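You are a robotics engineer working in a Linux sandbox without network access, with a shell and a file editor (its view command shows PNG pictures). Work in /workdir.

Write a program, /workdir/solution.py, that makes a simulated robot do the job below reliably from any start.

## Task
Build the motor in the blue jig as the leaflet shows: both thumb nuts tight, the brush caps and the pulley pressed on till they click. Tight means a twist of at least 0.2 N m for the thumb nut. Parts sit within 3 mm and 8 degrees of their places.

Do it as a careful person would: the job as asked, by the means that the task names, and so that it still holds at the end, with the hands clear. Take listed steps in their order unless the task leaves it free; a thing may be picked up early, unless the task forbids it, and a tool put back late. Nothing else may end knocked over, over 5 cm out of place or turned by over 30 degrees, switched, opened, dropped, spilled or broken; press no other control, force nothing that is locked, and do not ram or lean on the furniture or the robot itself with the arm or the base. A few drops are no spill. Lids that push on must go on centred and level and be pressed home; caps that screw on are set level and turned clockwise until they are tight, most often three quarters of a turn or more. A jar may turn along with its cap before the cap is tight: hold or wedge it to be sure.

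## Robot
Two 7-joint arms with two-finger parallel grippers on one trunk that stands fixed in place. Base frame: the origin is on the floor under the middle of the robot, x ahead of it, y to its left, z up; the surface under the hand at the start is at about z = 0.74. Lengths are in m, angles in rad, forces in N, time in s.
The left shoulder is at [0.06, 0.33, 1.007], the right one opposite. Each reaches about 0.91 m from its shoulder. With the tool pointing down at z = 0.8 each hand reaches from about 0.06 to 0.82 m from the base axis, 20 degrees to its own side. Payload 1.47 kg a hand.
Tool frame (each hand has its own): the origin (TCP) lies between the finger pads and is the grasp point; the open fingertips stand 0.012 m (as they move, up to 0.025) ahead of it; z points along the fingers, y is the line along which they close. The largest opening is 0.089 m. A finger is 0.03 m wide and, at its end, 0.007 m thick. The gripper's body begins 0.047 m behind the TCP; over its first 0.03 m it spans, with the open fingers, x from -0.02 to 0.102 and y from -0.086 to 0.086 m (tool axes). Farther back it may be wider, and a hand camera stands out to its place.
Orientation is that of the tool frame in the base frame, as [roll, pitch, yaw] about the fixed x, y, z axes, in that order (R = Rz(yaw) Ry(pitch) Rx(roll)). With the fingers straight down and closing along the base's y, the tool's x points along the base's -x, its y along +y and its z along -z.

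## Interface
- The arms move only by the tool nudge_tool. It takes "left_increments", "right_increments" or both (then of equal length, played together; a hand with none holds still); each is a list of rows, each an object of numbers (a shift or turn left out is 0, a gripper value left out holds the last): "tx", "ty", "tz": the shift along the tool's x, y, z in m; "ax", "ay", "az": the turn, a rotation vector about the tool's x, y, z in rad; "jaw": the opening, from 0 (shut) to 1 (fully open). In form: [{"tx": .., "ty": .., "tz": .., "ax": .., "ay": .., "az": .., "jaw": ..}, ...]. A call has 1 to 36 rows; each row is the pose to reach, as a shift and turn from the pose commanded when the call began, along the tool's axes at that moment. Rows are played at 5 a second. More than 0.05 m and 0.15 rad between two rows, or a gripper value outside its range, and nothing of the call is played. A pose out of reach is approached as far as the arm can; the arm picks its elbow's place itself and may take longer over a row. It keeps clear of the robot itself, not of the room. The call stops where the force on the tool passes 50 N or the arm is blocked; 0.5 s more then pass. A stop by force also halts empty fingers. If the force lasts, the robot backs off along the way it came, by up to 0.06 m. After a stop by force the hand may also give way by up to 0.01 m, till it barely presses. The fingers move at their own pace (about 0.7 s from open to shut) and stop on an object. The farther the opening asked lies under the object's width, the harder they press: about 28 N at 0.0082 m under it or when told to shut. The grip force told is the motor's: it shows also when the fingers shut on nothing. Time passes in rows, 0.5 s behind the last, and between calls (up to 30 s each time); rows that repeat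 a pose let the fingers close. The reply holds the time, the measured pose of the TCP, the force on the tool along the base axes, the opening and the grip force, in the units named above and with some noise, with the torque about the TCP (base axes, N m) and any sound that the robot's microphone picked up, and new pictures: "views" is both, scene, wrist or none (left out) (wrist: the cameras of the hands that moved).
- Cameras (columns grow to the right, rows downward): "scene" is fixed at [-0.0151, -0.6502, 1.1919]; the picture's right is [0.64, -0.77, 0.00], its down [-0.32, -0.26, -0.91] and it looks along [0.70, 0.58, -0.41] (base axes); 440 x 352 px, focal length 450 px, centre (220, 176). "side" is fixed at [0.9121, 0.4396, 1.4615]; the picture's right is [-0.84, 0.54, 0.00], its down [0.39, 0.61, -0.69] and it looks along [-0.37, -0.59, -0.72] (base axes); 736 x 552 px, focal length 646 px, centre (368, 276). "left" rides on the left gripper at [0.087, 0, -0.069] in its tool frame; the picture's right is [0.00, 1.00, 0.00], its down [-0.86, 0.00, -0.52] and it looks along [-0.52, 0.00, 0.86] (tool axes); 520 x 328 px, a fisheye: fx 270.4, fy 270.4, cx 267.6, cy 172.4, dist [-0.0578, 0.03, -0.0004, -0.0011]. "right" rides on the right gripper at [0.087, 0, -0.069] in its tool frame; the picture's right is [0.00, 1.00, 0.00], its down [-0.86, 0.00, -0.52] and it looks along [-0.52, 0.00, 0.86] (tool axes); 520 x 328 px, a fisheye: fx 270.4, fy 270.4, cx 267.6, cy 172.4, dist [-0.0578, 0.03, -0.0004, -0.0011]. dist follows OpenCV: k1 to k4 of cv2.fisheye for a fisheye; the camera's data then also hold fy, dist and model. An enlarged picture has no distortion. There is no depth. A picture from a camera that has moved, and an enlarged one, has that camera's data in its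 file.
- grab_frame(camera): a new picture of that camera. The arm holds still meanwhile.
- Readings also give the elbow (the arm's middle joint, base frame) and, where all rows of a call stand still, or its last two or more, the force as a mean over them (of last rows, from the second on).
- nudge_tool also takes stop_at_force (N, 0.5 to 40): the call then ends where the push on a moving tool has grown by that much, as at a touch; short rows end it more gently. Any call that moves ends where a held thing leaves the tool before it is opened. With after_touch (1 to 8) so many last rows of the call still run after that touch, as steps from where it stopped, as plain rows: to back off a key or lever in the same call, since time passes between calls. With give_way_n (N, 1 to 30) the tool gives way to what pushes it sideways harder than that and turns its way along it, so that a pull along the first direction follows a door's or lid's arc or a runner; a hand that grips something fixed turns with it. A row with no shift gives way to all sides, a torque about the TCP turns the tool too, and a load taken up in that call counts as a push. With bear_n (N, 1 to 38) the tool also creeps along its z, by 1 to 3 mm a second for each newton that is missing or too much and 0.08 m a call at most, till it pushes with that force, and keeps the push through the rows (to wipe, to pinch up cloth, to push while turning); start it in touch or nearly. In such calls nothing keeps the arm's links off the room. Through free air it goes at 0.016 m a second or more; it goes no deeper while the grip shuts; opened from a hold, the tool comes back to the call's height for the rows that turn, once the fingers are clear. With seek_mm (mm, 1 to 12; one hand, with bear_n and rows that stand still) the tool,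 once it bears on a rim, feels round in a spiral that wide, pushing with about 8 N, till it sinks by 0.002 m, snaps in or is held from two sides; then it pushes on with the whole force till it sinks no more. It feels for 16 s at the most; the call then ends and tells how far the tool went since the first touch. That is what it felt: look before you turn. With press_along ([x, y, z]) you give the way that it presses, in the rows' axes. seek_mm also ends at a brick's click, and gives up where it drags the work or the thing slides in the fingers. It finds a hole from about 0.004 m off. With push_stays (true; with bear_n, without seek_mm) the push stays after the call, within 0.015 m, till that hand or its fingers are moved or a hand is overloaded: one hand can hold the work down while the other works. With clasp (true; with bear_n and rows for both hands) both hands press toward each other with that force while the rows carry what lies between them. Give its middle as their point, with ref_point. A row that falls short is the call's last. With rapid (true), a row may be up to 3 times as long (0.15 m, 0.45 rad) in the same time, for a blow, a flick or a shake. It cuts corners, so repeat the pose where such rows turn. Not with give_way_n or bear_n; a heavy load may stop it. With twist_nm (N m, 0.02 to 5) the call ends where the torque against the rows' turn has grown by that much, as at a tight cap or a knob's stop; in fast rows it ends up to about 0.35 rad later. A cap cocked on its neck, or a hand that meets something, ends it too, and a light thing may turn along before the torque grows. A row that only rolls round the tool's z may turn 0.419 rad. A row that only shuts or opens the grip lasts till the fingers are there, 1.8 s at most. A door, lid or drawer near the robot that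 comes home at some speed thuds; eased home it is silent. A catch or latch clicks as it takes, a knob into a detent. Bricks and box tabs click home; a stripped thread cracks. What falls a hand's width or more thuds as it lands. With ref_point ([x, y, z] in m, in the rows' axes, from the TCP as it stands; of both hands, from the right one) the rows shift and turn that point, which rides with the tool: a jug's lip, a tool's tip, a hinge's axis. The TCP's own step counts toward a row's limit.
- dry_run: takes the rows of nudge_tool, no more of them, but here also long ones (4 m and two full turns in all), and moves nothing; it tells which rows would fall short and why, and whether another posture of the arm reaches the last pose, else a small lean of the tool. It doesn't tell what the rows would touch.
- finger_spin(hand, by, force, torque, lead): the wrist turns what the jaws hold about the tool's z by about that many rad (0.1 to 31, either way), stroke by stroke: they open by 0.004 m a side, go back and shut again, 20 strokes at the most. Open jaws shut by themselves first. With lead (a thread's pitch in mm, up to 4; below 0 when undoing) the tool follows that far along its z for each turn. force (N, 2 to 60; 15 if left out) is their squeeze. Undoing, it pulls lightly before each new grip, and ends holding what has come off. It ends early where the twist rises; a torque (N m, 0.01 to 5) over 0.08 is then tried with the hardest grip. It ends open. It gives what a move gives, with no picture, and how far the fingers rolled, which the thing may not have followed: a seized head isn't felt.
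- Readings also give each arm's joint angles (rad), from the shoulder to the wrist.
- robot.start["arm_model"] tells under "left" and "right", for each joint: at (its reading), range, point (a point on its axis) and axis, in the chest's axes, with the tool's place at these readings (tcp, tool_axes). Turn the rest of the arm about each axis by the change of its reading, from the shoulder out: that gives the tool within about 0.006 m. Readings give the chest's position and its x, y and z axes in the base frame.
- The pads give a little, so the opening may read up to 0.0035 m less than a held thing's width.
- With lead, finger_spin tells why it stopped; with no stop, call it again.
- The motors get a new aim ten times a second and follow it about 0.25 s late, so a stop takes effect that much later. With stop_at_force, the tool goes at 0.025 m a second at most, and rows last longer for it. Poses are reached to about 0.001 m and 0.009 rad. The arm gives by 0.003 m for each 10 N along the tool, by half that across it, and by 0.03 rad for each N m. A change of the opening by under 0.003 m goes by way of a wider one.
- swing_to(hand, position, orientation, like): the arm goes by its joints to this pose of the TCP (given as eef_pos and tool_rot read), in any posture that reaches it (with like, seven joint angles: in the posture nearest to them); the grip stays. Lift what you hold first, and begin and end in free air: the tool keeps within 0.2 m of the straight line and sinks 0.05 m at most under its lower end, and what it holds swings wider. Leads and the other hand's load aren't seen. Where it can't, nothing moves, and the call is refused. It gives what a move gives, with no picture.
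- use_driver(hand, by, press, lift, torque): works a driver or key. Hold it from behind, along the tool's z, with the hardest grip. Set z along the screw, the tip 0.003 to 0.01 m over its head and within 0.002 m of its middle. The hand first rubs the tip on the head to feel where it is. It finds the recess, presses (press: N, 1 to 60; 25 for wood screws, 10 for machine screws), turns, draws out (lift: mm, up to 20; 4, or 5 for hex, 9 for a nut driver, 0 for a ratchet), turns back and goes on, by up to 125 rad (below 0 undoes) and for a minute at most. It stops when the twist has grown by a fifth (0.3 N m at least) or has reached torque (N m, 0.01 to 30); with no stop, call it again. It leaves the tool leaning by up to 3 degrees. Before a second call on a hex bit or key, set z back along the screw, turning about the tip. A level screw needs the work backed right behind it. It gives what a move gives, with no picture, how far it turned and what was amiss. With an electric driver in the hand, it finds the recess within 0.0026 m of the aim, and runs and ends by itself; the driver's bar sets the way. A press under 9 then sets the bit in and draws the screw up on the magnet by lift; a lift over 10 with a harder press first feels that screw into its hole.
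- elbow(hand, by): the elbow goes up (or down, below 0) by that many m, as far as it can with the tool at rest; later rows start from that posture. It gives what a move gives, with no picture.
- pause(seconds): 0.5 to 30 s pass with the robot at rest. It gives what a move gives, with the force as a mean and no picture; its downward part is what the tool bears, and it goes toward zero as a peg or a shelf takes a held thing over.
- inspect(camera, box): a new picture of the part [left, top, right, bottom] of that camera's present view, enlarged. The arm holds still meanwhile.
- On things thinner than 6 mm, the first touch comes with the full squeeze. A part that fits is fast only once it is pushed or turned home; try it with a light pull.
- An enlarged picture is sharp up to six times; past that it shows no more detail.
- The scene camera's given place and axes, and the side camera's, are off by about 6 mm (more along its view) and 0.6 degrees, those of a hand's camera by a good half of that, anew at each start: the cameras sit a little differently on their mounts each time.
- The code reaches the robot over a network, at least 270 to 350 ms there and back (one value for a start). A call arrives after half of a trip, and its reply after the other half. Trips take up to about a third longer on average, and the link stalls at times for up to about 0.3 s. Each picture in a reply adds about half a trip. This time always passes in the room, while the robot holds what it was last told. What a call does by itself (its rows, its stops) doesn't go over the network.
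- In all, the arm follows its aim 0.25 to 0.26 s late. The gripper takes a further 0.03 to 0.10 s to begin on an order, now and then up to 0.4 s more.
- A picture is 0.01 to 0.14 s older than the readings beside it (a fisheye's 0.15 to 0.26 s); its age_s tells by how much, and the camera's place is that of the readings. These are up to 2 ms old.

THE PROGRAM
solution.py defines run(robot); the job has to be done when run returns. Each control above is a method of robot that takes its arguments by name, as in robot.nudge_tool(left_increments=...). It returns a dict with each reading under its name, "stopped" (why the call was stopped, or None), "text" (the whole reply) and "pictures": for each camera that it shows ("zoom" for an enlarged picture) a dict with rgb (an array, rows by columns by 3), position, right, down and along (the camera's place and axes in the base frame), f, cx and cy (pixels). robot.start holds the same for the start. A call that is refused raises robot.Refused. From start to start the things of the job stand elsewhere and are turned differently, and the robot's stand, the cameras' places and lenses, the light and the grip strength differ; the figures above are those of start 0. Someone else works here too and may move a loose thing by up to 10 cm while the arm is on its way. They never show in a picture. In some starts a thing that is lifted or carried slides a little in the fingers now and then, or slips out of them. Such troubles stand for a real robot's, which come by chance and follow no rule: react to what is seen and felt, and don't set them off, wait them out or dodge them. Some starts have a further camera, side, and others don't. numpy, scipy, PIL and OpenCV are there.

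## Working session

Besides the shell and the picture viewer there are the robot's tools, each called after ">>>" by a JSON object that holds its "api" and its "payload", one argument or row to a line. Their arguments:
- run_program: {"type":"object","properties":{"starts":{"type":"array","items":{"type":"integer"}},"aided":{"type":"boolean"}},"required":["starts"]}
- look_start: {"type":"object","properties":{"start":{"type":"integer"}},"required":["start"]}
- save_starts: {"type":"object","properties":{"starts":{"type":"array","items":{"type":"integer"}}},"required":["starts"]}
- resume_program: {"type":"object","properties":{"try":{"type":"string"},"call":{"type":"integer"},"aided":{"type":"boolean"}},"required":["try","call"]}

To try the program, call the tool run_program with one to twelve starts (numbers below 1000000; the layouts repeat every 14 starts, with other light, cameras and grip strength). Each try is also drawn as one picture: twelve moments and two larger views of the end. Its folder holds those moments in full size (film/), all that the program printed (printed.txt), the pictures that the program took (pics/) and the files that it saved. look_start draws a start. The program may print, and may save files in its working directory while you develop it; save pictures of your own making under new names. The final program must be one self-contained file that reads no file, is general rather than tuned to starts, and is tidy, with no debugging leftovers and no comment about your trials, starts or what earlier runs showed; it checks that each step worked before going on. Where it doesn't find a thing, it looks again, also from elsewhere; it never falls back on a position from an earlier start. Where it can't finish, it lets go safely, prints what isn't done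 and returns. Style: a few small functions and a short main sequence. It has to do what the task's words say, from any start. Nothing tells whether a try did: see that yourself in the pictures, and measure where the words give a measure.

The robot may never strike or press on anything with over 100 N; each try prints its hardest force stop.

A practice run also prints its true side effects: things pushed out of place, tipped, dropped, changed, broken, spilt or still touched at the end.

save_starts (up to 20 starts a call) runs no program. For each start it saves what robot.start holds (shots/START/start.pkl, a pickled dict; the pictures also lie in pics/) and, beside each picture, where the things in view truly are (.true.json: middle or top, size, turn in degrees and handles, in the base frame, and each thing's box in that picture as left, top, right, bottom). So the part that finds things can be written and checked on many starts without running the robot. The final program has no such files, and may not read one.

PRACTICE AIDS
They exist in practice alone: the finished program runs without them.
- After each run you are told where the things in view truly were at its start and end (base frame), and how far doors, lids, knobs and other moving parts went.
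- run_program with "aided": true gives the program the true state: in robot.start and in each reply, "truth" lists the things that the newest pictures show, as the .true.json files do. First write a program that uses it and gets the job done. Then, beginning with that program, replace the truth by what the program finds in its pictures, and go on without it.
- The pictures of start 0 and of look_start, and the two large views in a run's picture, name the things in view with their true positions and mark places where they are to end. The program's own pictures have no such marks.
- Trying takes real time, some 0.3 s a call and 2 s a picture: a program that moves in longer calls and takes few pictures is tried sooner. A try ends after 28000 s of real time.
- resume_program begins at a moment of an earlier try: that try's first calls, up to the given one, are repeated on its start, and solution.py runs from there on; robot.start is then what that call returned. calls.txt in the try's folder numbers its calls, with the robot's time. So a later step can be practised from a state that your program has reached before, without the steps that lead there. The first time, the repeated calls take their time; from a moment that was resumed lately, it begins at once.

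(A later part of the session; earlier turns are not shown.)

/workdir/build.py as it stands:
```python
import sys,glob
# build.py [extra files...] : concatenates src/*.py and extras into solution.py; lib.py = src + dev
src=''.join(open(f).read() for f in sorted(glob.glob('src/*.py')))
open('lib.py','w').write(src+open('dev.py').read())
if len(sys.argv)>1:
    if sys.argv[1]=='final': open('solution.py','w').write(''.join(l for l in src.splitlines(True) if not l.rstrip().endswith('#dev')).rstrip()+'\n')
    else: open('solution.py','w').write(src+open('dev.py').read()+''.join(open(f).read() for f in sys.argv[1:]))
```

>>> {"api": "run_program", "payload": {
  "starts": [14,15,17,21,24,26]
}}

```text
start 14: the program ran to its end; ended at 1188 s after 498 calls; force stops 0; side effects: none; picture: runs/012_start14/film.png
truly, at the start (base frame, m): studded end bell middle [0.621, 0.004, 0.8], turned 106.0 degrees; bronze bush middle [0.52, 0.153, 0.749], turned 7.0 degrees; bronze bush middle [0.482, 0.066, 0.749], turned 126.0 degrees; oil ring middle [0.417, 0.17, 0.744], turned -154.0 degrees; oil ring middle [0.751, 0.118, 0.744], turned -72.0 degrees; field ring middle [0.665, 0.172, 0.766], turned -85.0 degrees; armature middle [0.877, 0.114, 0.799], turned -122.0 degrees; stud sleeve middle [0.699, 0.047, 0.785], turned -90.0 degrees; stud sleeve middle [0.699, -0.011, 0.785], turned -90.0 degrees; thrust collar middle [0.465, -0.168, 0.744], turned -73.0 degrees; top end bell middle [0.577, -0.287, 0.764], turned -77.0 degrees; thick washer middle [0.583, -0.42, 0.744], turned -113.0 degrees; brush cartridge middle [0.502, -0.191, 0.75], turned 106.0 degrees; thick washer middle [0.488, -0.072, 0.744], turned 15.0 degrees; brush cartridge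 middle [0.758, -0.275, 0.75], turned -170.0 degrees; thumb nut middle [0.714, -0.386, 0.747], turned 18.0 degrees
truly, at the end (base frame, m): studded end bell middle [0.564, -0.145, 0.81], turned 90.0 degrees; bronze bush middle [0.564, -0.146, 0.856], turned 11.0 degrees; bronze bush middle [0.564, -0.145, 0.767], turned 138.0 degrees; oil ring middle [0.564, -0.145, 0.764], turned -169.0 degrees; oil ring middle [0.565, -0.146, 0.851], turned -102.0 degrees; field ring middle [0.564, -0.145, 0.788], turned -147.0 degrees; armature middle [0.564, -0.146, 0.819], turned -108.0 degrees; stud sleeve middle [0.564, -0.099, 0.799], turned 164.0 degrees; stud sleeve middle [0.563, -0.192, 0.799], turned -76.0 degrees; thrust collar middle [0.564, -0.145, 0.836], turned -55.0 degrees; top end bell middle [0.564, -0.146, 0.832], turned 89.0 degrees; thick washer middle [0.565, -0.1, 0.851], turned -69.0 degrees; brush cartridge middle [0.605, -0.147, 0.83], turned 89.0 degrees; thick washer middle [0.564, -0.192, 0.851], turned -107.0 degrees; brush cartridge middle [0.523, -0.145, 0.83], turned 90.0 degrees; thumb nut middle [0.564, -0.099, 0.862], turned 117.0 degrees
Looking again, as the top end bell does not go in.
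The motor is built.

start 15: the program ran to its end; ended at 1108 s after 466 calls; force stops 0; side effects: none; picture: runs/012_start15/film.png
truly, at the start (base frame, m): studded end bell middle [0.428, 0.032, 0.8], turned 12.0 degrees; bronze bush middle [0.569, 0.092, 0.749], turned 42.0 degrees; bronze bush middle [0.716, 0.007, 0.749], turned -77.0 degrees; oil ring middle [0.748, -0.166, 0.744], turned 29.0 degrees; oil ring middle [0.407, 0.191, 0.744], turned 176.0 degrees; field ring middle [0.554, 0.164, 0.766], turned -122.0 degrees; armature middle [0.536, -0.048, 0.809], turned 121.0 degrees; stud sleeve middle [0.699, 0.147, 0.785], turned -90.0 degrees; stud sleeve middle [0.699, 0.089, 0.785], turned -90.0 degrees; thrust collar middle [0.685, -0.147, 0.744], turned -108.0 degrees; top end bell middle [0.46, -0.232, 0.764], turned -61.0 degrees; thick washer middle [0.357, -0.341, 0.744], turned -86.0 degrees; brush cartridge middle [0.643, -0.241, 0.75], turned 17.0 degrees; thick washer middle [0.428, -0.037, 0.744], turned -156.0 degrees; brush cartridge middle [0.613, 0.075, 0.75], turned 123.0 degrees; thumb nut middle [0.598, -0.33, 0.747], turned 65.0 degrees
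truly, at the end (base frame, m): studded end bell middle [0.565, -0.045, 0.81], turned 90.0 degrees; bronze bush middle [0.564, -0.045, 0.767], turned 11.0 degrees; bronze bush middle [0.565, -0.046, 0.856], turned -108.0 degrees; oil ring middle [0.565, -0.045, 0.851], turned 13.0 degrees; oil ring middle [0.564, -0.045, 0.764], turned 144.0 degrees; field ring middle [0.565, -0.045, 0.788], turned -167.0 degrees; armature middle [0.565, -0.046, 0.819], turned 121.0 degrees; stud sleeve middle [0.565, -0.091, 0.799], turned -120.0 degrees; stud sleeve middle [0.565, 0.001, 0.799], turned -164.0 degrees; thrust collar middle [0.565, -0.045, 0.836], turned -122.0 degrees; top end bell middle [0.565, -0.045, 0.832], turned 89.0 degrees; thick washer middle [0.565, -0.091, 0.851], turned -58.0 degrees; brush cartridge middle [0.606, -0.046, 0.83], turned 89.0 degrees; thick washer middle [0.565, 0.001, 0.851], turned -171.0 degrees; brush cartridge middle [0.524, -0.045, 0.83], turned -92.0 degrees; thumb nut middle [0.565, 0.001, 0.862], turned 125.0 degrees
Looking again, as the bronze bush is not where it was.
solution.py:1063: UserWarning: Gimbal lock detected. Setting third angle to zero since it is not possible to uniquely determine all angles.
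  for merit, thing in chart.candidates(kind, self.things()[1:], attitudes):
The motor is built.

start 17: the program ran to its end; ended at 1132 s after 484 calls; force stops 0; side effects: none; picture: runs/012_start17/film.png
truly, at the start (base frame, m): studded end bell middle [0.422, 0.095, 0.8], turned 25.0 degrees; bronze bush middle [0.516, 0.117, 0.749], turned -17.0 degrees; bronze bush middle [0.533, 0.065, 0.749], turned -71.0 degrees; oil ring middle [0.756, 0.273, 0.744], turned -1.0 degrees; oil ring middle [0.781, 0.176, 0.744], turned -141.0 degrees; field ring middle [0.635, 0.171, 0.766], turned 98.0 degrees; armature middle [0.392, -0.029, 0.799], turned 136.0 degrees; stud sleeve middle [0.699, 0.147, 0.785], turned -90.0 degrees; stud sleeve middle [0.699, 0.089, 0.785], turned -90.0 degrees; thrust collar middle [0.596, 0.031, 0.744], turned -123.0 degrees; top end bell middle [0.453, -0.214, 0.764], turned -159.0 degrees; thick washer middle [0.64, -0.178, 0.744], turned 34.0 degrees; brush cartridge middle [0.468, -0.026, 0.75], turned 97.0 degrees; thick washer middle [0.732, -0.221, 0.744], turned -5.0 degrees; brush cartridge middle [0.502, -0.038, 0.75], turned -157.0 degrees; thumb nut middle [0.57, -0.28, 0.747], turned -149.0 degrees
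truly, at the end (base frame, m): studded end bell middle [0.564, -0.044, 0.81], turned 90.0 degrees; bronze bush middle [0.565, -0.044, 0.767], turned -45.0 degrees; bronze bush middle [0.565, -0.045, 0.856], turned -124.0 degrees; oil ring middle [0.565, -0.044, 0.851], turned -31.0 degrees; oil ring middle [0.565, -0.044, 0.764], turned 174.0 degrees; field ring middle [0.565, -0.044, 0.788], turned 39.0 degrees; armature middle [0.565, -0.044, 0.819], turned 135.0 degrees; stud sleeve middle [0.564, -0.09, 0.799], turned -29.0 degrees; stud sleeve middle [0.564, 0.002, 0.799], turned -29.0 degrees; thrust collar middle [0.565, -0.044, 0.836], turned 114.0 degrees; top end bell middle [0.565, -0.045, 0.832], turned -90.0 degrees; thick washer middle [0.565, -0.09, 0.851], turned 48.0 degrees; brush cartridge middle [0.524, -0.045, 0.83], turned 90.0 degrees; thick washer middle [0.564, 0.002, 0.851], turned -110.0 degrees; brush cartridge middle [0.606, -0.045, 0.83], turned 90.0 degrees; thumb nut middle [0.565, -0.09, 0.862], turned 125.0 degrees
Looking again, as the oil ring is not where it was.
solution.py:1063: UserWarning: Gimbal lock detected. Setting third angle to zero since it is not possible to uniquely determine all angles.
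  for merit, thing in chart.candidates(kind, self.things()[1:], attitudes):
The motor is built.

start 21: the program ran to its end; ended at 755 s after 297 calls; force stops 0; side effects: none; picture: runs/012_start21/film.png
truly, at the start (base frame, m): studded end bell middle [0.551, 0.042, 0.8], turned -12.0 degrees; bronze bush middle [0.617, 0.166, 0.749], turned -135.0 degrees; bronze bush middle [0.473, -0.117, 0.749], turned -114.0 degrees; oil ring middle [0.436, 0.065, 0.744], turned 129.0 degrees; oil ring middle [0.549, 0.193, 0.744], turned -24.0 degrees; field ring middle [0.702, -0.103, 0.766], turned -60.0 degrees; armature middle [0.787, 0.227, 0.757], turned 124.0 degrees; stud sleeve middle [0.699, 0.097, 0.785], turned -90.0 degrees; stud sleeve middle [0.699, 0.039, 0.785], turned -90.0 degrees; thrust collar middle [0.758, -0.359, 0.744], turned -45.0 degrees; top end bell middle [0.375, -0.096, 0.764], turned 109.0 degrees; thick washer middle [0.652, -0.384, 0.744], turned -161.0 degrees; brush cartridge middle [0.463, -0.436, 0.75], turned -89.0 degrees; thick washer middle [0.584, -0.336, 0.744], turned -79.0 degrees; brush cartridge middle [0.629, -0.146, 0.75], turned -12.0 degrees; thumb nut middle [0.591, -0.241, 0.747], turned -156.0 degrees
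truly, at the end (base frame, m): studded end bell middle [0.564, -0.094, 0.81], turned -90.0 degrees; bronze bush middle [0.617, 0.166, 0.749], turned -135.0 degrees; bronze bush middle [0.564, -0.094, 0.767], turned -69.0 degrees; oil ring middle [0.563, -0.094, 0.764], turned 128.0 degrees; oil ring middle [0.549, 0.193, 0.744], turned -24.0 degrees; field ring middle [0.564, -0.094, 0.788], turned -15.0 degrees; armature middle [0.78, 0.221, 0.757], turned 123.0 degrees; stud sleeve middle [0.699, 0.097, 0.785], turned -90.0 degrees; stud sleeve middle [0.699, 0.039, 0.785], turned -90.0 degrees; thrust collar middle [0.758, -0.359, 0.744], turned -45.0 degrees; top end bell middle [0.375, -0.096, 0.764], turned 109.0 degrees; thick washer middle [0.652, -0.384, 0.744], turned -161.0 degrees; brush cartridge middle [0.463, -0.436, 0.75], turned -89.0 degrees; thick washer middle [0.584, -0.336, 0.744], turned -79.0 degrees; brush cartridge middle [0.629, -0.146, 0.75], turned -12.0 degrees; thumb nut middle [0.591, -0.241, 0.747], turned -156.0 degrees
solution.py:1063: UserWarning: Gimbal lock detected. Setting third angle to zero since it is not possible to uniquely determine all angles.
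  for merit, thing in chart.candidates(kind, self.things()[1:], attitudes):
solution.py:1054: UserWarning: Gimbal lock detected. Setting third angle to zero since it is not possible to uniquely determine all angles.
  self.recognise(chart, first=False)
solution.py:1383: UserWarning: Gimbal lock detected. Setting third angle to zero since it is not possible to uniquely determine all angles.
  place = bring_part(bench, seat)
Looking again, as the fingers did not get the armature.
Looking again, as the fingers did not get the armature.
Looking again, as the fingers did not get the armature.
Looking again, as the fingers did not get the armature.
Looking again, as the fingers did not get the armature.
Looking again, as the fingers did not get the armature.
Looking again, as the fingers did not get the armature.
Looking again, as the fingers did not get the armature.
Looking again, as the fingers did not get the armature.
Looking again, as the fingers did not get the armature.
Stopped, as the armature did not get to its place. Not fitted: armature, thrust collar, stud sleeve, stud sleeve, top end bell, oil ring, bronze bush, thick washer, thick washer, thumb nut, thumb nut, brush cartridge, brush cartridge, brush cap, brush cap, pulley.

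start 24: the program ran to its end; ended at 1422 s after 467 calls; force stops 0; side effects: none; picture: runs/012_start24/film.png
truly, at the start (base frame, m): studded end bell middle [0.472, -0.158, 0.8], turned -38.0 degrees; bronze bush middle [0.377, 0.032, 0.749], turned -9.0 degrees; bronze bush middle [0.794, -0.128, 0.749], turned 107.0 degrees; oil ring middle [0.84, 0.139, 0.744], turned -171.0 degrees; oil ring middle [0.455, 0.15, 0.744], turned -40.0 degrees; field ring middle [0.588, 0.05, 0.766], turned -78.0 degrees; armature middle [0.666, 0.064, 0.799], turned 143.0 degrees; stud sleeve middle [0.749, -0.003, 0.785], turned -90.0 degrees; stud sleeve middle [0.749, -0.061, 0.785], turned -90.0 degrees; thrust collar middle [0.812, -0.298, 0.744], turned -180.0 degrees; top end bell middle [0.522, -0.32, 0.764], turned 45.0 degrees; thick washer middle [0.633, -0.291, 0.744], turned 118.0 degrees; brush cartridge middle [0.688, -0.167, 0.75], turned 171.0 degrees; thick washer middle [0.715, -0.264, 0.744], turned 52.0 degrees; brush cartridge middle [0.648, -0.364, 0.75], turned 6.0 degrees; thumb nut middle [0.744, -0.358, 0.747], turned 52.0 degrees
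truly, at the end (base frame, m): studded end bell middle [0.615, -0.194, 0.81], turned -90.0 degrees; bronze bush middle [0.615, -0.194, 0.767], turned 11.0 degrees; bronze bush middle [0.467, -0.099, 0.749], turned 143.0 degrees; oil ring middle [0.84, 0.139, 0.744], turned -171.0 degrees; oil ring middle [0.455, 0.15, 0.744], turned -40.0 degrees; field ring middle [0.588, 0.05, 0.766], turned -78.0 degrees; armature middle [0.666, 0.064, 0.799], turned 143.0 degrees; stud sleeve middle [0.749, -0.003, 0.785], turned -90.0 degrees; stud sleeve middle [0.749, -0.061, 0.785], turned -90.0 degrees; thrust collar middle [0.812, -0.298, 0.744], turned -180.0 degrees; top end bell middle [0.522, -0.32, 0.764], turned 45.0 degrees; thick washer middle [0.633, -0.291, 0.744], turned 118.0 degrees; brush cartridge middle [0.688, -0.167, 0.75], turned 171.0 degrees; thick washer middle [0.715, -0.264, 0.744], turned 52.0 degrees; brush cartridge middle [0.648, -0.364, 0.75], turned 6.0 degrees; thumb nut middle [0.744, -0.358, 0.747], turned 52.0 degrees
Looking again, as the bronze bush slipped out of the fingers.
solution.py:1063: UserWarning: Gimbal lock detected. Setting third angle to zero since it is not possible to uniquely determine all angles.
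  for merit, thing in chart.candidates(kind, self.things()[1:], attitudes):
Looking again, as the bronze bush does not go in.
Looking again, as the bronze bush does not go in.
Looking again, as the bronze bush does not go in.
Looking again, as the bronze bush does not go in.
Looking again, as the bronze bush does not go in.
Looking again, as the bronze bush does not go in.
Looking again, as the bronze bush does not go in.
Looking again, as the bronze bush does not go in.
Looking again, as the bronze bush does not go in.
Stopped, as the bronze bush did not get to its place. Not fitted: bronze bush, oil ring, field ring, armature, thrust collar, stud sleeve, stud sleeve, top end bell, oil ring, bronze bush, thick washer, thick washer, thumb nut, thumb nut, brush cartridge, brush cartridge, brush cap, brush cap, pulley.

start 26: the program ran to its end; ended at 1051 s after 454 calls; force stops 0; side effects: none; picture: runs/012_start26/film.png
truly, at the start (base frame, m): studded end bell middle [0.463, 0.077, 0.8], turned -99.0 degrees; bronze bush middle [0.567, 0.25, 0.749], turned 70.0 degrees; bronze bush middle [0.655, 0.318, 0.749], turned -92.0 degrees; oil ring middle [0.562, 0.193, 0.744], turned -11.0 degrees; oil ring middle [0.788, -0.011, 0.744], turned -141.0 degrees; field ring middle [0.461, 0.229, 0.766], turned -61.0 degrees; armature middle [0.794, 0.208, 0.799], turned -87.0 degrees; stud sleeve middle [0.749, 0.197, 0.785], turned -90.0 degrees; stud sleeve middle [0.749, 0.139, 0.785], turned -90.0 degrees; thrust collar middle [0.715, -0.129, 0.744], turned 141.0 degrees; top end bell middle [0.615, -0.135, 0.764], turned -90.0 degrees; thick washer middle [0.375, -0.059, 0.744], turned -35.0 degrees; brush cartridge middle [0.522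, -0.016, 0.75], turned -51.0 degrees; thick washer middle [0.576, -0.267, 0.744], turned 126.0 degrees; brush cartridge middle [0.734, 0.01, 0.75], turned 106.0 degrees; thumb nut middle [0.756, -0.291, 0.747], turned 40.0 degrees
truly, at the end (base frame, m): studded end bell middle [0.615, 0.006, 0.81], turned -90.0 degrees; bronze bush middle [0.615, 0.006, 0.767], turned 22.0 degrees; bronze bush middle [0.615, 0.005, 0.856], turned -110.0 degrees; oil ring middle [0.615, 0.006, 0.764], turned -40.0 degrees; oil ring middle [0.616, 0.005, 0.851], turned -141.0 degrees; field ring middle [0.615, 0.006, 0.788], turned -106.0 degrees; armature middle [0.615, 0.005, 0.819], turned -147.0 degrees; stud sleeve middle [0.615, -0.04, 0.799], turned -120.0 degrees; stud sleeve middle [0.615, 0.051, 0.799], turned -120.0 degrees; thrust collar middle [0.615, 0.006, 0.836], turned 156.0 degrees; top end bell middle [0.615, 0.005, 0.832], turned 90.0 degrees; thick washer middle [0.615, -0.041, 0.851], turned -50.0 degrees; brush cartridge middle [0.657, 0.005, 0.83], turned 89.0 degrees; thick washer middle [0.614, 0.051, 0.851], turned 156.0 degrees; brush cartridge middle [0.575, 0.005, 0.83], turned -92.0 degrees; thumb nut middle [0.615, 0.052, 0.862], turned 155.0 degrees
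The motor is built.
```

```bash
cd /workdir; ls; ls runs | tail -20; wc -l src/*.py dev.py build.py
```

```text
build.py
cal0.py
cals.pkl
calt.py
dev.py
ld.py
lg.sh
lib.py
lib0.py
m0.pkl
meas.py
mk.py
mock.py
mont.py
mount0.pkl
o1
o2
pics
plant.py
rect.py
runs
shots
solution.py
src
src_old
start0
sv.py
t.py
tr.py
v
wl.py
x_mot.py
x_none.py
x_survey.py
009_start13
009_start2
009_start3
009_start4
009_start5
009_start6
009_start8
009_start9
010_start12
010_start13
010_start2
010_start6
010_start8
011_start9
012_start14
012_start15
012_start17
012_start21
012_start24
012_start26
  110 src/a_geom.py
  171 src/b_parts.py
  162 src/c_view.py
  183 src/d_hand.py
  157 src/e_find.py
  159 src/f_plan.py
  191 src/g_bench.py
  285 src/h_work.py
   32 dev.py
    7 build.py
 1457 total
```

```bash
cd /workdir; cat src/h_work.py
```

```text
# ---------------------------------------------------------------- the work

SNUG, TIGHT = 0.12, 0.22
GRIP_PRESS, TIP_PRESS = 20.0, 38.0


def plan_stopover(bench, things, seat, *without):
    """A plan that takes one of the things to where it can be gripped for the seat: upright if it can, else lying."""
    kind, relief, targets = seat.kind, bench.relief(*without), [seat]
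    toppled = [thing for thing in things if not thing.upright]
    for attitude in [None] + [attitude for attitude in kind.toppled if toppled and abs(attitude[2, 2]) < 0.5]:
        onward = [(plan.cost, stop) for stop in bench.stopovers(kind, attitude)
                  if (plan := plan_move(bench.hands, relief, Thing(kind, stop.place), targets))]
        onward.sort(key=lambda hit: hit[0])
        for leeway in (1.5, 6):
            stops = [stop for cost, stop in onward if cost < onward[0][0] + leeway]
            if plan := bench.plan(things if attitude is None else toppled, stops, *without):
                return plan
        if attitude is None:
            targets += stops[:2]
    return None


def plan_clearing(bench):
    """A plan for a thing that stands on the jig, or so near it that the growing motor would hinder taking it."""
    order = [seat.kind for seat in LEAFLET]
    for thing in bench.loose:
        if thing.kind in order[1:] and apart(thing.place, bench.motor) < 130:
            stage, stops = order.index(thing.kind), bench.stopovers(thing.kind)
            then = [Thing(seat.kind, bench.motor @ seat.place) for seat in LEAFLET[:stage]]
            then += [other for other in bench.things(thing) if other.kind in order[stage:] + [JIG, SOCKET]]
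            late = plan_move(bench.hands, Relief(bench.corner, bench.ground, then), thing, stops)
            if covers(bench.jig, thing.middle) or not late or late.cost > 7:
                early = bench.plan([thing], stops)
                if early and (covers(bench.jig, thing.middle) or not late or early.cost < late.cost - 3):
                    return early
    return None


def next_move(bench, seat):
    """What to move for this seat: the part itself, there or to a stopover, or first a thing that is in the way."""
    if not any(thing.kind is seat.kind for thing in bench.loose):
        bench.find_parts([seat.kind])
    things = [thing for thing in bench.loose if thing.kind is seat.kind]
    if plan := (not bench.built and plan_clearing(bench)) or bench.plan(things, [seat]) or plan_stopover(bench, things, seat):
        return plan
    for other in bench.loose:
        if other.kind not in (seat.kind, SOCKET) and min(apart(other.place, end.place) for end in things + [seat]) < 130:
            if bench.plan(things, [seat], other) or plan_stopover(bench, things, seat, other):
                if plan := bench.plan([other], bench.stopovers(other.kind)):
                    return plan
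    return None


def pick(bench, plan):
    """Takes the thing after a close look, and measures how it lies in the fingers."""
    hand, thing, kind = plan.hand, plan.thing, plan.thing.kind
    thing.place, tool = plan.start, plan.start @ plan.grip
    fingertips = carry(tool, gripper_points(plan.width, plan.width))[:, 2].min()
    bench.travel(hand, raised(tool, carry(thing.place, kind.corners)[:, 2].max() + 8 - fingertips), plan.width + PICK_GAP)
    bench.loose.remove(thing)
    view = hand.look(thing.middle, kind.size + 8)
    thing.place, support = fit([view], *thing, ON_TABLE, (5, 1.2, 0.5), bench.around(thing))
    log('  sight', support, short(inv(plan.start) @ thing.place))  #dev
    if support < 0.5:
        raise Trouble(f"the {kind.name} is not where it was")
    tool = thing.place @ plan.grip
    blocked = hand.play(hand.way([raised(tool, hand.aim[2, 3] - tool[2, 3] - 4), tool], 5), stop_at_force=5)
    log('  at', short(inv(tool) @ hand.tool))  #dev
    if not blocked and hand.is_at(tool):
        hand.set_opening(0)
    if abs(hand.opening - plan.width + 0.5) > 3:
        hand.mishaps.append(tool)
        hand.set_opening(plan.width + PICK_GAP)
        raise Trouble(f"the fingers did not get the {kind.name}")
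    view = hand.look(thing.middle, kind.size + 4)
    place, support = fit([view], *thing, ON_TABLE, (2, 0.6), bench.around(thing))
    hand.load, hand.origin = Thing(kind, inv(view.tool) @ place), Seat(kind, place)
    log('  held', hand.opening, support, short(plan.grip @ hand.load.place))  #dev
    hand.move(raised(hand.aim, 20), step=8)


def check_load(bench, hand):
    """Follows a slide of the load in the fingers."""
    kind, held = hand.load
    view = hand.look(carry(hand.tool @ held, kind.middle), kind.size + 8)
    before = view.tool @ held
    place, support = fit([view], kind, before, ON_TABLE, (1.2, 0.5))
    slides = np.array([[*view.tool[:3, 0], 0, 0, 0], [*view.tool[:3, 2], 0, 0, 0], [0, 0, 0, *view.tool[:3, 1]]])
    slid, better = max((fit([view], kind, fit([view], kind, before, slides, spans)[0], np.eye(6), (0.5,))
                        for spans in ((2, 0.7), (10, 3, 1))), key=lambda hit: hit[1])
    log('  load', support, short(inv(before) @ place), 'slid', better, short(inv(before) @ slid))  #dev
    if better > support + 0.1 or apart(place, before) > 0.7:
        place, support = slid, better
    if support < 0.4:
        raise Trouble(f"the {kind.name} is not seen well in the fingers")
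    hand.load.place = inv(view.tool) @ place


def take_aim(bench, hand, seat):
    """Hovers beside the seat and looks at the load and the guide. Returns how far off the guide stands."""
    tool = seat.place @ inv(hand.load.place)
    aside = pose(yaw=heading_and_lean(tool)[0])[:3, 0] * (seat.kind.radius + 15 if seat.guide else 0)
    bench.travel(hand, bench.aloft(hand, pose(*-aside) @ tool))
    check_load(bench, hand)
    if not seat.guide:
        return np.zeros(2)
    expected = raised(seat.place, seat.entry)
    view = hand.look(expected[:3, 3], seat.guide.size + 4)
    screens = [thing for thing in bench.things() if thing.kind is TOP_BELL and seat.guide is not BOX_TOP]
    place, support = fit([view], seat.guide, expected, SHIFTS[:2], (4, 1.2, 0.5),
                         screens + [Thing(seat.kind, view.tool @ hand.load.place)])
    log('  guide', seat.guide.name, support, (place - expected)[:2, 3])  #dev
    return (place - expected)[:2, 3] * (support > 0.4)


def lower(bench, hand, seat, offset):
    """Lowers the load to its seat, feeling for the way in where it is held up. Tells whether it got there."""
    tool = seat.place @ inv(hand.load.place)

    def at(height):
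        # The shaft leans in its bush, and is drawn upright on the way down.
        share = np.interp(height / seat.entry, [0.4, 0.8], [0, 1]) if seat.guide is SHAFT_TIP else 1.0
        return pose(*share * offset, height) @ tool

    if not hand.move(bench.aloft(hand, at(seat.entry)), at(seat.entry + 5), step=30):
        return False
    for may_seek in (True, True, False):
        heights = [hand.aim[2, 3] - tool[2, 3] - 1.5]
        while heights[-1] > seat.short - 2:
            wary = heights[-1] > seat.entry - 3 or heights[-1] < seat.short + 7
            heights.append(heights[-1] - 1.5 - (0 if wary else seat.entry / 32))
        hand.play([at(height) for height in heights[-36:]], stop_at_force=6)
        left = hand.tool[2, 3] - tool[2, 3]
        log('  down', left, (hand.tool - at(left))[:2, 3], hand.force)  #dev
        if left < seat.short + 1.5 or not seat.entry:
            return True
        if may_seek:
            hand.play([hand.aim] * 3, bear_n=12, seek_mm=3, press_along=(-hand.aim[2, :3]).tolist())
            log('  seek', hand.tool[2, 3] - tool[2, 3], hand.force)  #dev
            if hand.tool[2, 3] - tool[2, 3] > left - 1.5:
                return False
            tool[:2, 3] += (hand.tool - at(hand.tool[2, 3] - tool[2, 3]))[:2, 3]
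    return False


def press(hand, depth, force):
    """Pushes down by a depth and by what the arm gives under the force, then eases off."""
    start = hand.tool[2, 3]  #dev
    while _S.get('curve', 1) and hand.load and hand.force[2] < force and hand.aim[2, 3] > start - depth - 0.3 * force:  #dev
        hand.play([raised(hand.aim, -1.5)] * 2)  #dev
        log('   curve', hand.tool[2, 3] - start + depth, hand.force, hand.clicked)  #dev
    if _S.get('curve', 1) and hand.load: return hand.play([raised(hand.aim, hand.tool[2, 3] - hand.aim[2, 3])])  #dev
    hand.play([raised(hand.aim, -way) for way in np.arange(1.5, depth + 0.3 * force + 2, 1.5)], stop_at_force=force)
    log('  pressed', hand.tool[2, 3] - start + depth, hand.force, hand.clicked)  #dev
    hand.play([raised(hand.aim, hand.tool[2, 3] - hand.aim[2, 3])])


def let_go(hand):
    """Opens the fingers and lifts them clear of the part."""
    (kind, held), hand.load = hand.load, None
    clear = carry(hand.tool @ held, kind.corners)[:, 2].max() + 8 - carry(hand.tool, cloud(hand))[:, 2].min()
    hand.play([hand.aim] * 2 + hand.way([raised(hand.aim, clear)], 10), hand.opening + RELEASE_GAP + 1)


def set_down(bench, hand, seat):
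    """Brings the load to the seat and lets go of it; what must click is pressed till it does."""
    hand.clicked = False
    if not any(lower(bench, hand, seat, take_aim(bench, hand, seat)) for _ in range(3)):
        raise Trouble(f"the {seat.kind.name} does not go in")
    if seat.snaps:
        press(hand, (hand.tool @ hand.load.place - seat.place)[2, 3], GRIP_PRESS)
    let_go(hand)
    if seat.snaps and not hand.clicked:
        hand.set_opening(0)
        press(hand, carry(hand.tool, cloud(hand))[:, 2].min() - seat.place[2, 3] - seat.kind.height, TIP_PRESS)
    if not seat.in_motor:
        bench.loose.append(Thing(seat.kind, seat.place))


def set_aside(bench, hand):
    """Puts the load down where there is room, else where it came from."""
    kind, held = hand.load
    seats = look_alikes(bench.stopovers(kind)) + [hand.origin]
    seat = best_stance(hand, bench.relief(), seats[::-1], inv(held), round(hand.opening), RELEASE_GAP)[1]
    set_down(bench, hand, seat)


def screw_tight(bench, nut):
    """Runs the nut down its stud, stroke by stroke, then tightens it slowly with the hardest grip."""
    width = NUT.holds[0][0]
    point = carry(nut, [0, 0, tip_length(width) - 1])
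    hand = bench.hand_for(point)
    bench.travel(hand, hand.upright_at(point), width + PICK_GAP)
    turned = 0.0
    for _ in range(10):
        hand.roll(WRIST_RANGE, width + 7)
        stopped = hand.roll(-WRIST_RANGE, 0, twist_nm=SNUG)
        turned += WRIST_RANGE - hand.wrist
        log('  stroke', turned, hand.opening, hand.torque, hand.force, hand.tool[:3, 3] - point)  #dev
        if stopped and turned > 8 * PI:
            break
    for twist_nm in (0.2, 0.24, 0.28, 0.34):  #dev
        hand.roll(max(hand.wrist, -1.5), width + 7)  #dev
        before = hand.wrist  #dev
        stopped = hand.roll(hand.wrist - 1.2, 0, 0.1, twist_nm=twist_nm)  #dev
        log('  tighten', twist_nm, before - hand.wrist, hand.opening, hand.torque, hand.force)  #dev
        if not stopped: break  #dev
    return True  #dev
    for _ in range(3):
        hand.roll(max(hand.wrist, -1.5), width + 7)
        if hand.roll(hand.wrist - 1.2, 0, 0.1, twist_nm=TIGHT):
            return True
    return False


def recover(bench, plan):
    """After a move has failed: empties the hand, and looks where things are now."""
    near = plan.hand.tool[:2, 3]
    if plan.hand.load:
        set_aside(bench, plan.hand)
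    bench.find_parts([plan.thing.kind], near)
    if bench.built:
        bench.view_motor(bench.built)


def bring_part(bench, seat):
    """Moves things till a part is seen to sit at this seat of the motor. Returns its pose."""
    for _ in range(10):
        plan = next_move(bench, replace(seat, place=bench.motor @ seat.place))
        if not plan:
            raise Trouble(f"no {seat.kind.name} was found that a hand can bring to its place")
        log('STEP', plan.thing.kind.name, plan.hand.name, plan.cost, 'grip', short(plan.grip)[[0, 2, 4, 5]], 'from', short(plan.start).round(), 'to', short(plan.goal.place).round(), 'real', round(_tm.time() - _T0))  #dev
        try:
            pick(bench, plan)
            set_down(bench, plan.hand, plan.goal)
            if plan.goal.in_motor:
                return bench.check_seat(seat)
        except Trouble as trouble:
            print(f"Looking again, as {trouble}.")
            log('TROUBLE', trouble)  #dev
            recover(bench, plan)
            if seat.kind in bench.missing():
                return bench.check_seat(seat)
    raise Trouble(f"the {seat.kind.name} did not get to its place")


def fit_part(bench, seat):
    """One step of the leaflet."""
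    place = bring_part(bench, seat)
    if seat.snaps and not any(hand.clicked for hand in bench.hands):
        log('NO CLICK')  #dev
    if seat.kind is NUT:
        tight = screw_tight(bench, place)
        bench.hand.set_opening(NUT.holds[0][0] + PICK_GAP)
        if not tight:
            raise Trouble("the thumb nut does not come tight")
    bench.built.append(seat)


def clear_hands(bench):
    if bench.hand:
        if bench.hand.load:
            set_aside(bench, bench.hand)
        bench.park(bench.hand)


def run(robot):
    robot = Spy(robot)  #dev
    bench = Bench(robot)
    try:
        bench.find_jig()
        bench.find_parts(PARTS)
        for seat in LEAFLET:
            keep(bench)  #dev
            fit_part(bench, seat)
        print("The motor is built.")
    except (Trouble, robot.Refused) as trouble:
        print(f"Stopped, as {trouble}. Not fitted: {', '.join(seat.kind.name for seat in LEAFLET[len(bench.built):])}.")
    except Exception: log(_tb.format_exc()); print('CRASH')  #dev
    try:
        clear_hands(bench)
    except (Trouble, robot.Refused) as trouble:
        print(f"The hands are not clear, as {trouble}.")
    log('real', _tm.time() - _T0)  #dev
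```

```bash
cd /workdir; cat src/a_geom.py src/b_parts.py
```

```text
"""Builds the sewing machine motor in the blue jig.

Lengths are in mm, angles in rad, poses are 4 x 4 matrices in the robot's base frame.
A part's own frame has its origin in the middle of its foot and z pointing up.
"""
import itertools
import re
from dataclasses import dataclass, replace
from functools import cache, cached_property

import cv2
import numpy as np
from scipy import ndimage
from scipy.optimize import least_squares
from scipy.spatial import ConvexHull
from scipy.spatial.transform import Rotation

PI = np.pi
inv, norm = np.linalg.inv, np.linalg.norm


class Trouble(Exception):
    """A step did not work out."""


# ---------------------------------------------------------------- geometry

def pose(x=0.0, y=0.0, z=0.0, yaw=0.0, pitch=0.0, roll=0.0):
    matrix = np.eye(4)
    matrix[:3, :3] = Rotation.from_euler("xyz", [roll, pitch, yaw]).as_matrix()
    matrix[:3, 3] = x, y, z
    return matrix


def twist(vector):
    """The pose of a shift and a rotation vector."""
    matrix = np.eye(4)
    matrix[:3, :3] = cv2.Rodrigues(np.array(vector[3:], float))[0]
    matrix[:3, 3] = vector[:3]
    return matrix


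def untwist(matrix):
    return np.r_[matrix[:3, 3], Rotation.from_matrix(matrix[:3, :3]).as_rotvec()]


def carry(matrix, points):
    return np.asarray(points) @ matrix[:3, :3].T + matrix[:3, 3]


def raised(matrix, height):
    return pose(z=height) @ matrix


def wrap(angle):
    return (angle + PI) % (2 * PI) - PI


def bearing(vector):
    return np.arctan2(vector[1], vector[0])


def apart(a, b):
    """The level distance between two poses."""
    return norm(a[:2, 3] - b[:2, 3])


def circle(radius, z, x=0.0, y=0.0):
    angles = np.linspace(0, 2 * PI, 32 if radius > 7 else 16, endpoint=False)
    return np.c_[x + radius * np.cos(angles), y + radius * np.sin(angles), np.full(len(angles), z)]


def oblong(half_x, half_y, z, x=0.0, y=0.0):
    return np.array([[x + a * half_x, y + b * half_y, z] for a, b in ((1, 1), (-1, 1), (-1, -1), (1, -1))])


class Solid:
    """A convex body, given by its level rims from the bottom up."""

    def __init__(self, *rims):
        self.rims = rims
        self.corners = np.vstack(rims)
        self.faces = np.unique(ConvexHull(self.corners).equations.round(5), axis=0)

    def hides(self, points, eye, slack=0.0):
        """Which of the points it hides from the eye (all in its own frame)."""
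        rays = eye - points
        rays /= norm(rays, axis=1)[:, None]
        outside = points @ self.faces[:, :3].T + self.faces[:, 3] + 0.05
        slope = rays @ self.faces[:, :3].T + 1e-12
        enter = np.where(slope < 0, -outside / slope, 0).max(axis=1)
        leave = np.where(slope > 0, -outside / slope, np.inf).min(axis=1)
        return leave > np.maximum(enter, slack)


def lathe(*profile, x=0.0, y=0.0):
    return Solid(*(circle(radius, z, x, y) for radius, z in profile))


def rod(radius, low, high, bevel=0.0, x=0.0, y=0.0):
    if not bevel:
        return lathe((radius, low), (radius, high), x=x, y=y)
    return lathe((radius, low + bevel), (radius, high - bevel), (radius - bevel, high), x=x, y=y)


def block(half_x, half_y, low, high, bevel=0.0, x=0.0, y=0.0):
    rims = [oblong(half_x, half_y, z, x, y) for z in (low + bevel, high - bevel)]
    return Solid(*rims, *([oblong(half_x - bevel, half_y - bevel, high, x, y)] if bevel else []))


# ---------------------------------------------------------------- the parts

@dataclass(eq=False)
class Kind:
    """The shape and look of a kind of part, and how it is gripped."""
    name: str
    solids: list
    marks: list                 # further edges that show from above, such as bores
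    tone: tuple = ()            # its colour, as View.tones measures it
    patch: tuple = ()           # inner radius, outer radius and height of a ring that has this colour
    band: tuple = (0, 0)        # between which heights the fingers may hold it
    holds: tuple = ()           # the ways to hold it: width, place along its x, direction of the hand's camera
    turns: int = 24             # how many turns about its z look alike; 24 stands for a round part
    count: int = 1
    reversible: bool = False    # whether it is the same upside down

    def __post_init__(self):
        self.corners = np.vstack([solid.corners for solid in self.solids])
        self.height = self.corners[:, 2].max()
        self.middle = np.array([0.0, 0.0, self.height / 2])
        self.radius = norm(self.corners[:, :2], axis=1).max()
        self.size = norm(self.corners - self.middle, axis=1).max()

    @cached_property
    def toppled(self):
        """The attitudes other than upright in which it can come to rest."""
        weights = [ConvexHull(solid.corners).volume for solid in self.solids]
        centre = np.average([solid.corners[[0, -1], 2].mean() for solid in self.solids], weights=weights)
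        attitudes = {}
        for spin in [pose(), pose(yaw=PI / 2)][:1 + (self.turns == 2)]:
            hull = ConvexHull(carry(spin, self.corners)[:, ::2] - [0, centre])
            for ends, (x, z, depth) in zip(hull.points[hull.simplices], hull.equations):
                back, front = np.sort(ends @ [z, -x])
                if x > -0.01 and min(-back, front) > -0.05 * depth and -0.99 < z < (0.99 if self.reversible else 2):
                    attitude = pose(pitch=np.arccos(-z)) @ spin
                    attitudes.setdefault(tuple(attitude[2].round(2)), attitude)
        return list(attitudes.values())

    def resting(self, attitude):
        """The attitude, with the part's middle over the origin and its lowest point at z = 0."""
        lowest = min(0.0, carry(attitude, self.corners)[:, 2].min())
        return pose(*-carry(attitude, self.middle)[:2], -lowest) @ attitude


@dataclass(eq=False)
class Thing:
    kind: Kind
    place: np.ndarray

    def __iter__(self):
        return iter((self.kind, self.place))

    @property
    def middle(self):
        return carry(self.place, self.kind.middle)

    @property
    def upright(self):
        return self.place[2, 2] > 0.9


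STUD, BRUSH = 46.0, 40.5
BOTH = (-1, 1)
BLACK, WHITE, GREY = (-0.9, 0.14, -0.15), (0.43, 0.13, -0.1), (0.15, 0.14, -0.14)
RED, BLUE, NAVY, BROWN = (-0.3, 0.75, -0.03), (-0.1, -0.22, -0.44), (-0.2, -0.04, -0.38), (-0.66, 0.57, 0.12)
BRASS, BRONZE, COPPER, WOOD = (-0.43, 0.35, 0.78), (-0.45, 0.47, 0.38), (-0.7, 0.62, 0.42), (0.0, 0.37, 0.26)


def ring_kind(name, radius, bore, tone, count):
    return Kind(name, [rod(radius, 0, 8, 0.8)], [circle(bore, 7.2), circle(bore + 0.8, 8)],
                tone, (bore + 0.5, radius - 0.5, 7), (1.7, 8), [(2 * radius, 0, 0)], count=count, reversible=True)


JIG = Kind("jig", [block(65, 42, 0, 10, 0.9)],
           [circle(3.9, 10, 57 * a, 34 * b) for a in BOTH for b in BOTH], NAVY, (0, 70, 7), turns=2)
SOCKET = Kind("socket", [rod(19, 5, 24, 1)], [circle(4.6, 23), circle(5.6, 24)], WOOD, (6, 18, 20))
STUDDED_BELL = Kind(
    "studded end bell",
    [rod(29, 0, 18, 0.6), Solid(*(np.vstack([circle(7.5, z, STUD)[np.r_[24:32, 0:9]], circle(7.5, z, -STUD)[8:25]])
                                  for z in (0.5, 9.7)))]
    + [lathe((3, 10), (3, 118.5), (1.8, 120), x=STUD * side) for side in BOTH],
    [circle(25.5, 17.7), circle(11.7, 17), circle(8.5, 17)], BLACK, (13, 28, 14),
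    (88, 120), [(6, STUD * side, PI / 2) for side in BOTH], turns=2)
TOP_BELL = Kind(
    "top end bell",
    [rod(29, 0, 39, 0.6), rod(12, 38, 49, 1)] + [solid for side in BOTH for solid in (
        rod(8, 31, 39, x=STUD * side), block(6.5, 7.5, 31, 39, x=34.5 * side),
        block(9.3, 11.3, 6, 21.7, y=BRUSH * side))],
    [circle(8.5, 48)] + [mark for side in BOTH for mark in (
        circle(4.1, 39, STUD * side), oblong(6.6, 8.6, 21.7, y=BRUSH * side))], BLACK, (13, 28, 36),
    (24, 39), [(58, 0, 0)], turns=2)
BUSH = Kind("bronze bush", [rod(8, 0.5, 9), rod(11, 9, 18, 1)], [circle(4.4, 17), circle(5.6, 18)],
            BRONZE, (4, 10, 14), (11.3, 18), [(22, 0, 0)], count=2)
OIL_RING = ring_kind("oil ring", 17.5, 12.6, WHITE, 2)
COLLAR = ring_kind("thrust collar", 9, 4.5, RED, 1)
WASHER = ring_kind("thick washer", 9, 3.6, BLUE, 2)
FIELD_RING = Kind("field ring", [rod(29, 6, 46, 0.6), rod(24.5, 0, 52, 1.5)], [circle(18.7, 50.5), circle(20, 52)],
                  COPPER, (19, 24, 52), (20, 46), [(58, 0, 0)], reversible=True)
ARMATURE = Kind(
    "armature",
    [rod(4, 0, 118, 1), lathe((16.5, 18), (17.5, 19), (17.5, 47), (16.5, 48)), lathe((11, 12), (15, 16), (15, 18)),
     lathe((15, 48), (15, 51), (10, 56)), rod(10, 55, 72, 0.8)], [], COPPER, (0, 10, 64), (57.5, 72), [(20, 0, 0)])
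SLEEVE = Kind("stud sleeve", [rod(6.5, 0, 79, 0.8)], [circle(3.6, 78.2), circle(4.4, 79)],
              BRASS, (0, 6, 64), (55, 79), [(13, 0, 0)], count=2, reversible=True)
NUT = Kind("thumb nut", [rod(12.6, 4, 15), rod(9, 0, 4)], [circle(3.35, 15)],
           BRASS, (4, 12, 14), (6, 15), [(26, 0, 0)], count=2)
CARTRIDGE = Kind("brush cartridge", [block(8, 6, 0, 20, 0.8)], [],
                 BRASS, (0, 6, 14), (12, 20), [(12, 0, 0), (16, 0, PI / 2)], turns=2, count=2)
CAP = Kind("brush cap", [block(11.3, 9.3, 0, 14, 0.8)], [],
           BROWN, (0, 9, 7), (2, 14), [(18.6, 0, 0), (22.6, 0, PI / 2)], turns=2, count=2)
PULLEY = Kind("pulley", [lathe((12, 0), (12, 3), (8, 7)), rod(8, 7, 9), lathe((8, 9), (12, 13), (12, 16))], [],
              GREY, (0, 11, 14), (1.7, 16), [(24, 0, 0)])
PARTS = [STUDDED_BELL, TOP_BELL, FIELD_RING, SLEEVE, OIL_RING, NUT, BUSH, CARTRIDGE, CAP, COLLAR, WASHER, PULLEY,
         ARMATURE]

# The upper ends of what parts are slipped over or into, with the origin at the top.
STUD_TIP = Kind("stud", [lathe((3, -20), (3, -1.5), (1.8, 0))], [])
SHAFT_TIP = Kind("shaft", [rod(4, -20, 0, 1)], [])
BOX_TOP = Kind("brush box", [block(11.3, 9.3, -16, -0.3)], [oblong(8.6, 6.6, -0.3)])
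CARTRIDGE_TOP = Kind("cartridge", [block(8, 6, -20, 0, 0.8)], [])
SOCKET_TOP = Kind("socket", [rod(19, -19, 0, 1)], [circle(4.6, -1), circle(5.6, 0)])


@dataclass(eq=False)
class Seat:
    """A place for a part, and the way down to it."""
    kind: Kind
    place: np.ndarray
    entry: float = 0.0      # how high over its place the part meets another one
    guide: Kind = None      # what it meets there
    short: float = 0.0      # the last bit of the way, over which it drops, is screwed or is pressed

    @property
    def in_motor(self):
        return self.entry > 0 and self.guide is not SOCKET_TOP

    @property
    def snaps(self):
        return self.in_motor and self.kind in (CAP, PULLEY)

    @property
    def most_lean(self):
        """How far the hand may lean here: a leaning hand holds a small part only by the corner of its pads."""
        return 0.2 if self.snaps else 0.55 if self.in_motor and self.kind.height < 30 else 1.42

    @cached_property
    def release(self):
        """Where the part is when the fingers let go."""
        return raised(self.place, self.short) if self.short and not self.snaps else self.place


# The leaflet's steps, with the places in the frame of the motor.
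LEAFLET = [
    Seat(STUDDED_BELL, pose(), 20),
    Seat(BUSH, pose(z=8), 10),
    Seat(OIL_RING, pose(z=10), 16, short=8),
    Seat(FIELD_RING, pose(z=12), 8),
    Seat(ARMATURE, pose(z=10), 38),
    Seat(COLLAR, pose(z=82), 46, SHAFT_TIP),
    *(Seat(SLEEVE, pose(STUD * side, 0, 10), 110, STUD_TIP) for side in BOTH),
    Seat(TOP_BELL, pose(z=58), 34),
    Seat(OIL_RING, pose(z=97), 10),
    Seat(BUSH, pose(z=97), 31, SHAFT_TIP),
    *(Seat(WASHER, pose(STUD * side, 0, 97), 23, STUD_TIP) for side in BOTH),
    *(Seat(NUT, pose(STUD * side, 0, 105), 15, STUD_TIP, short=6) for side in BOTH),
    *(Seat(CARTRIDGE, pose(0, BRUSH * side, 70, PI / 2), 10, BOX_TOP) for side in BOTH),
    *(Seat(CAP, pose(0, BRUSH * side, 80, PI / 2), 10, CARTRIDGE_TOP, short=7) for side in BOTH),
    Seat(PULLEY, pose(z=116), 12, SHAFT_TIP, short=9),
]
```

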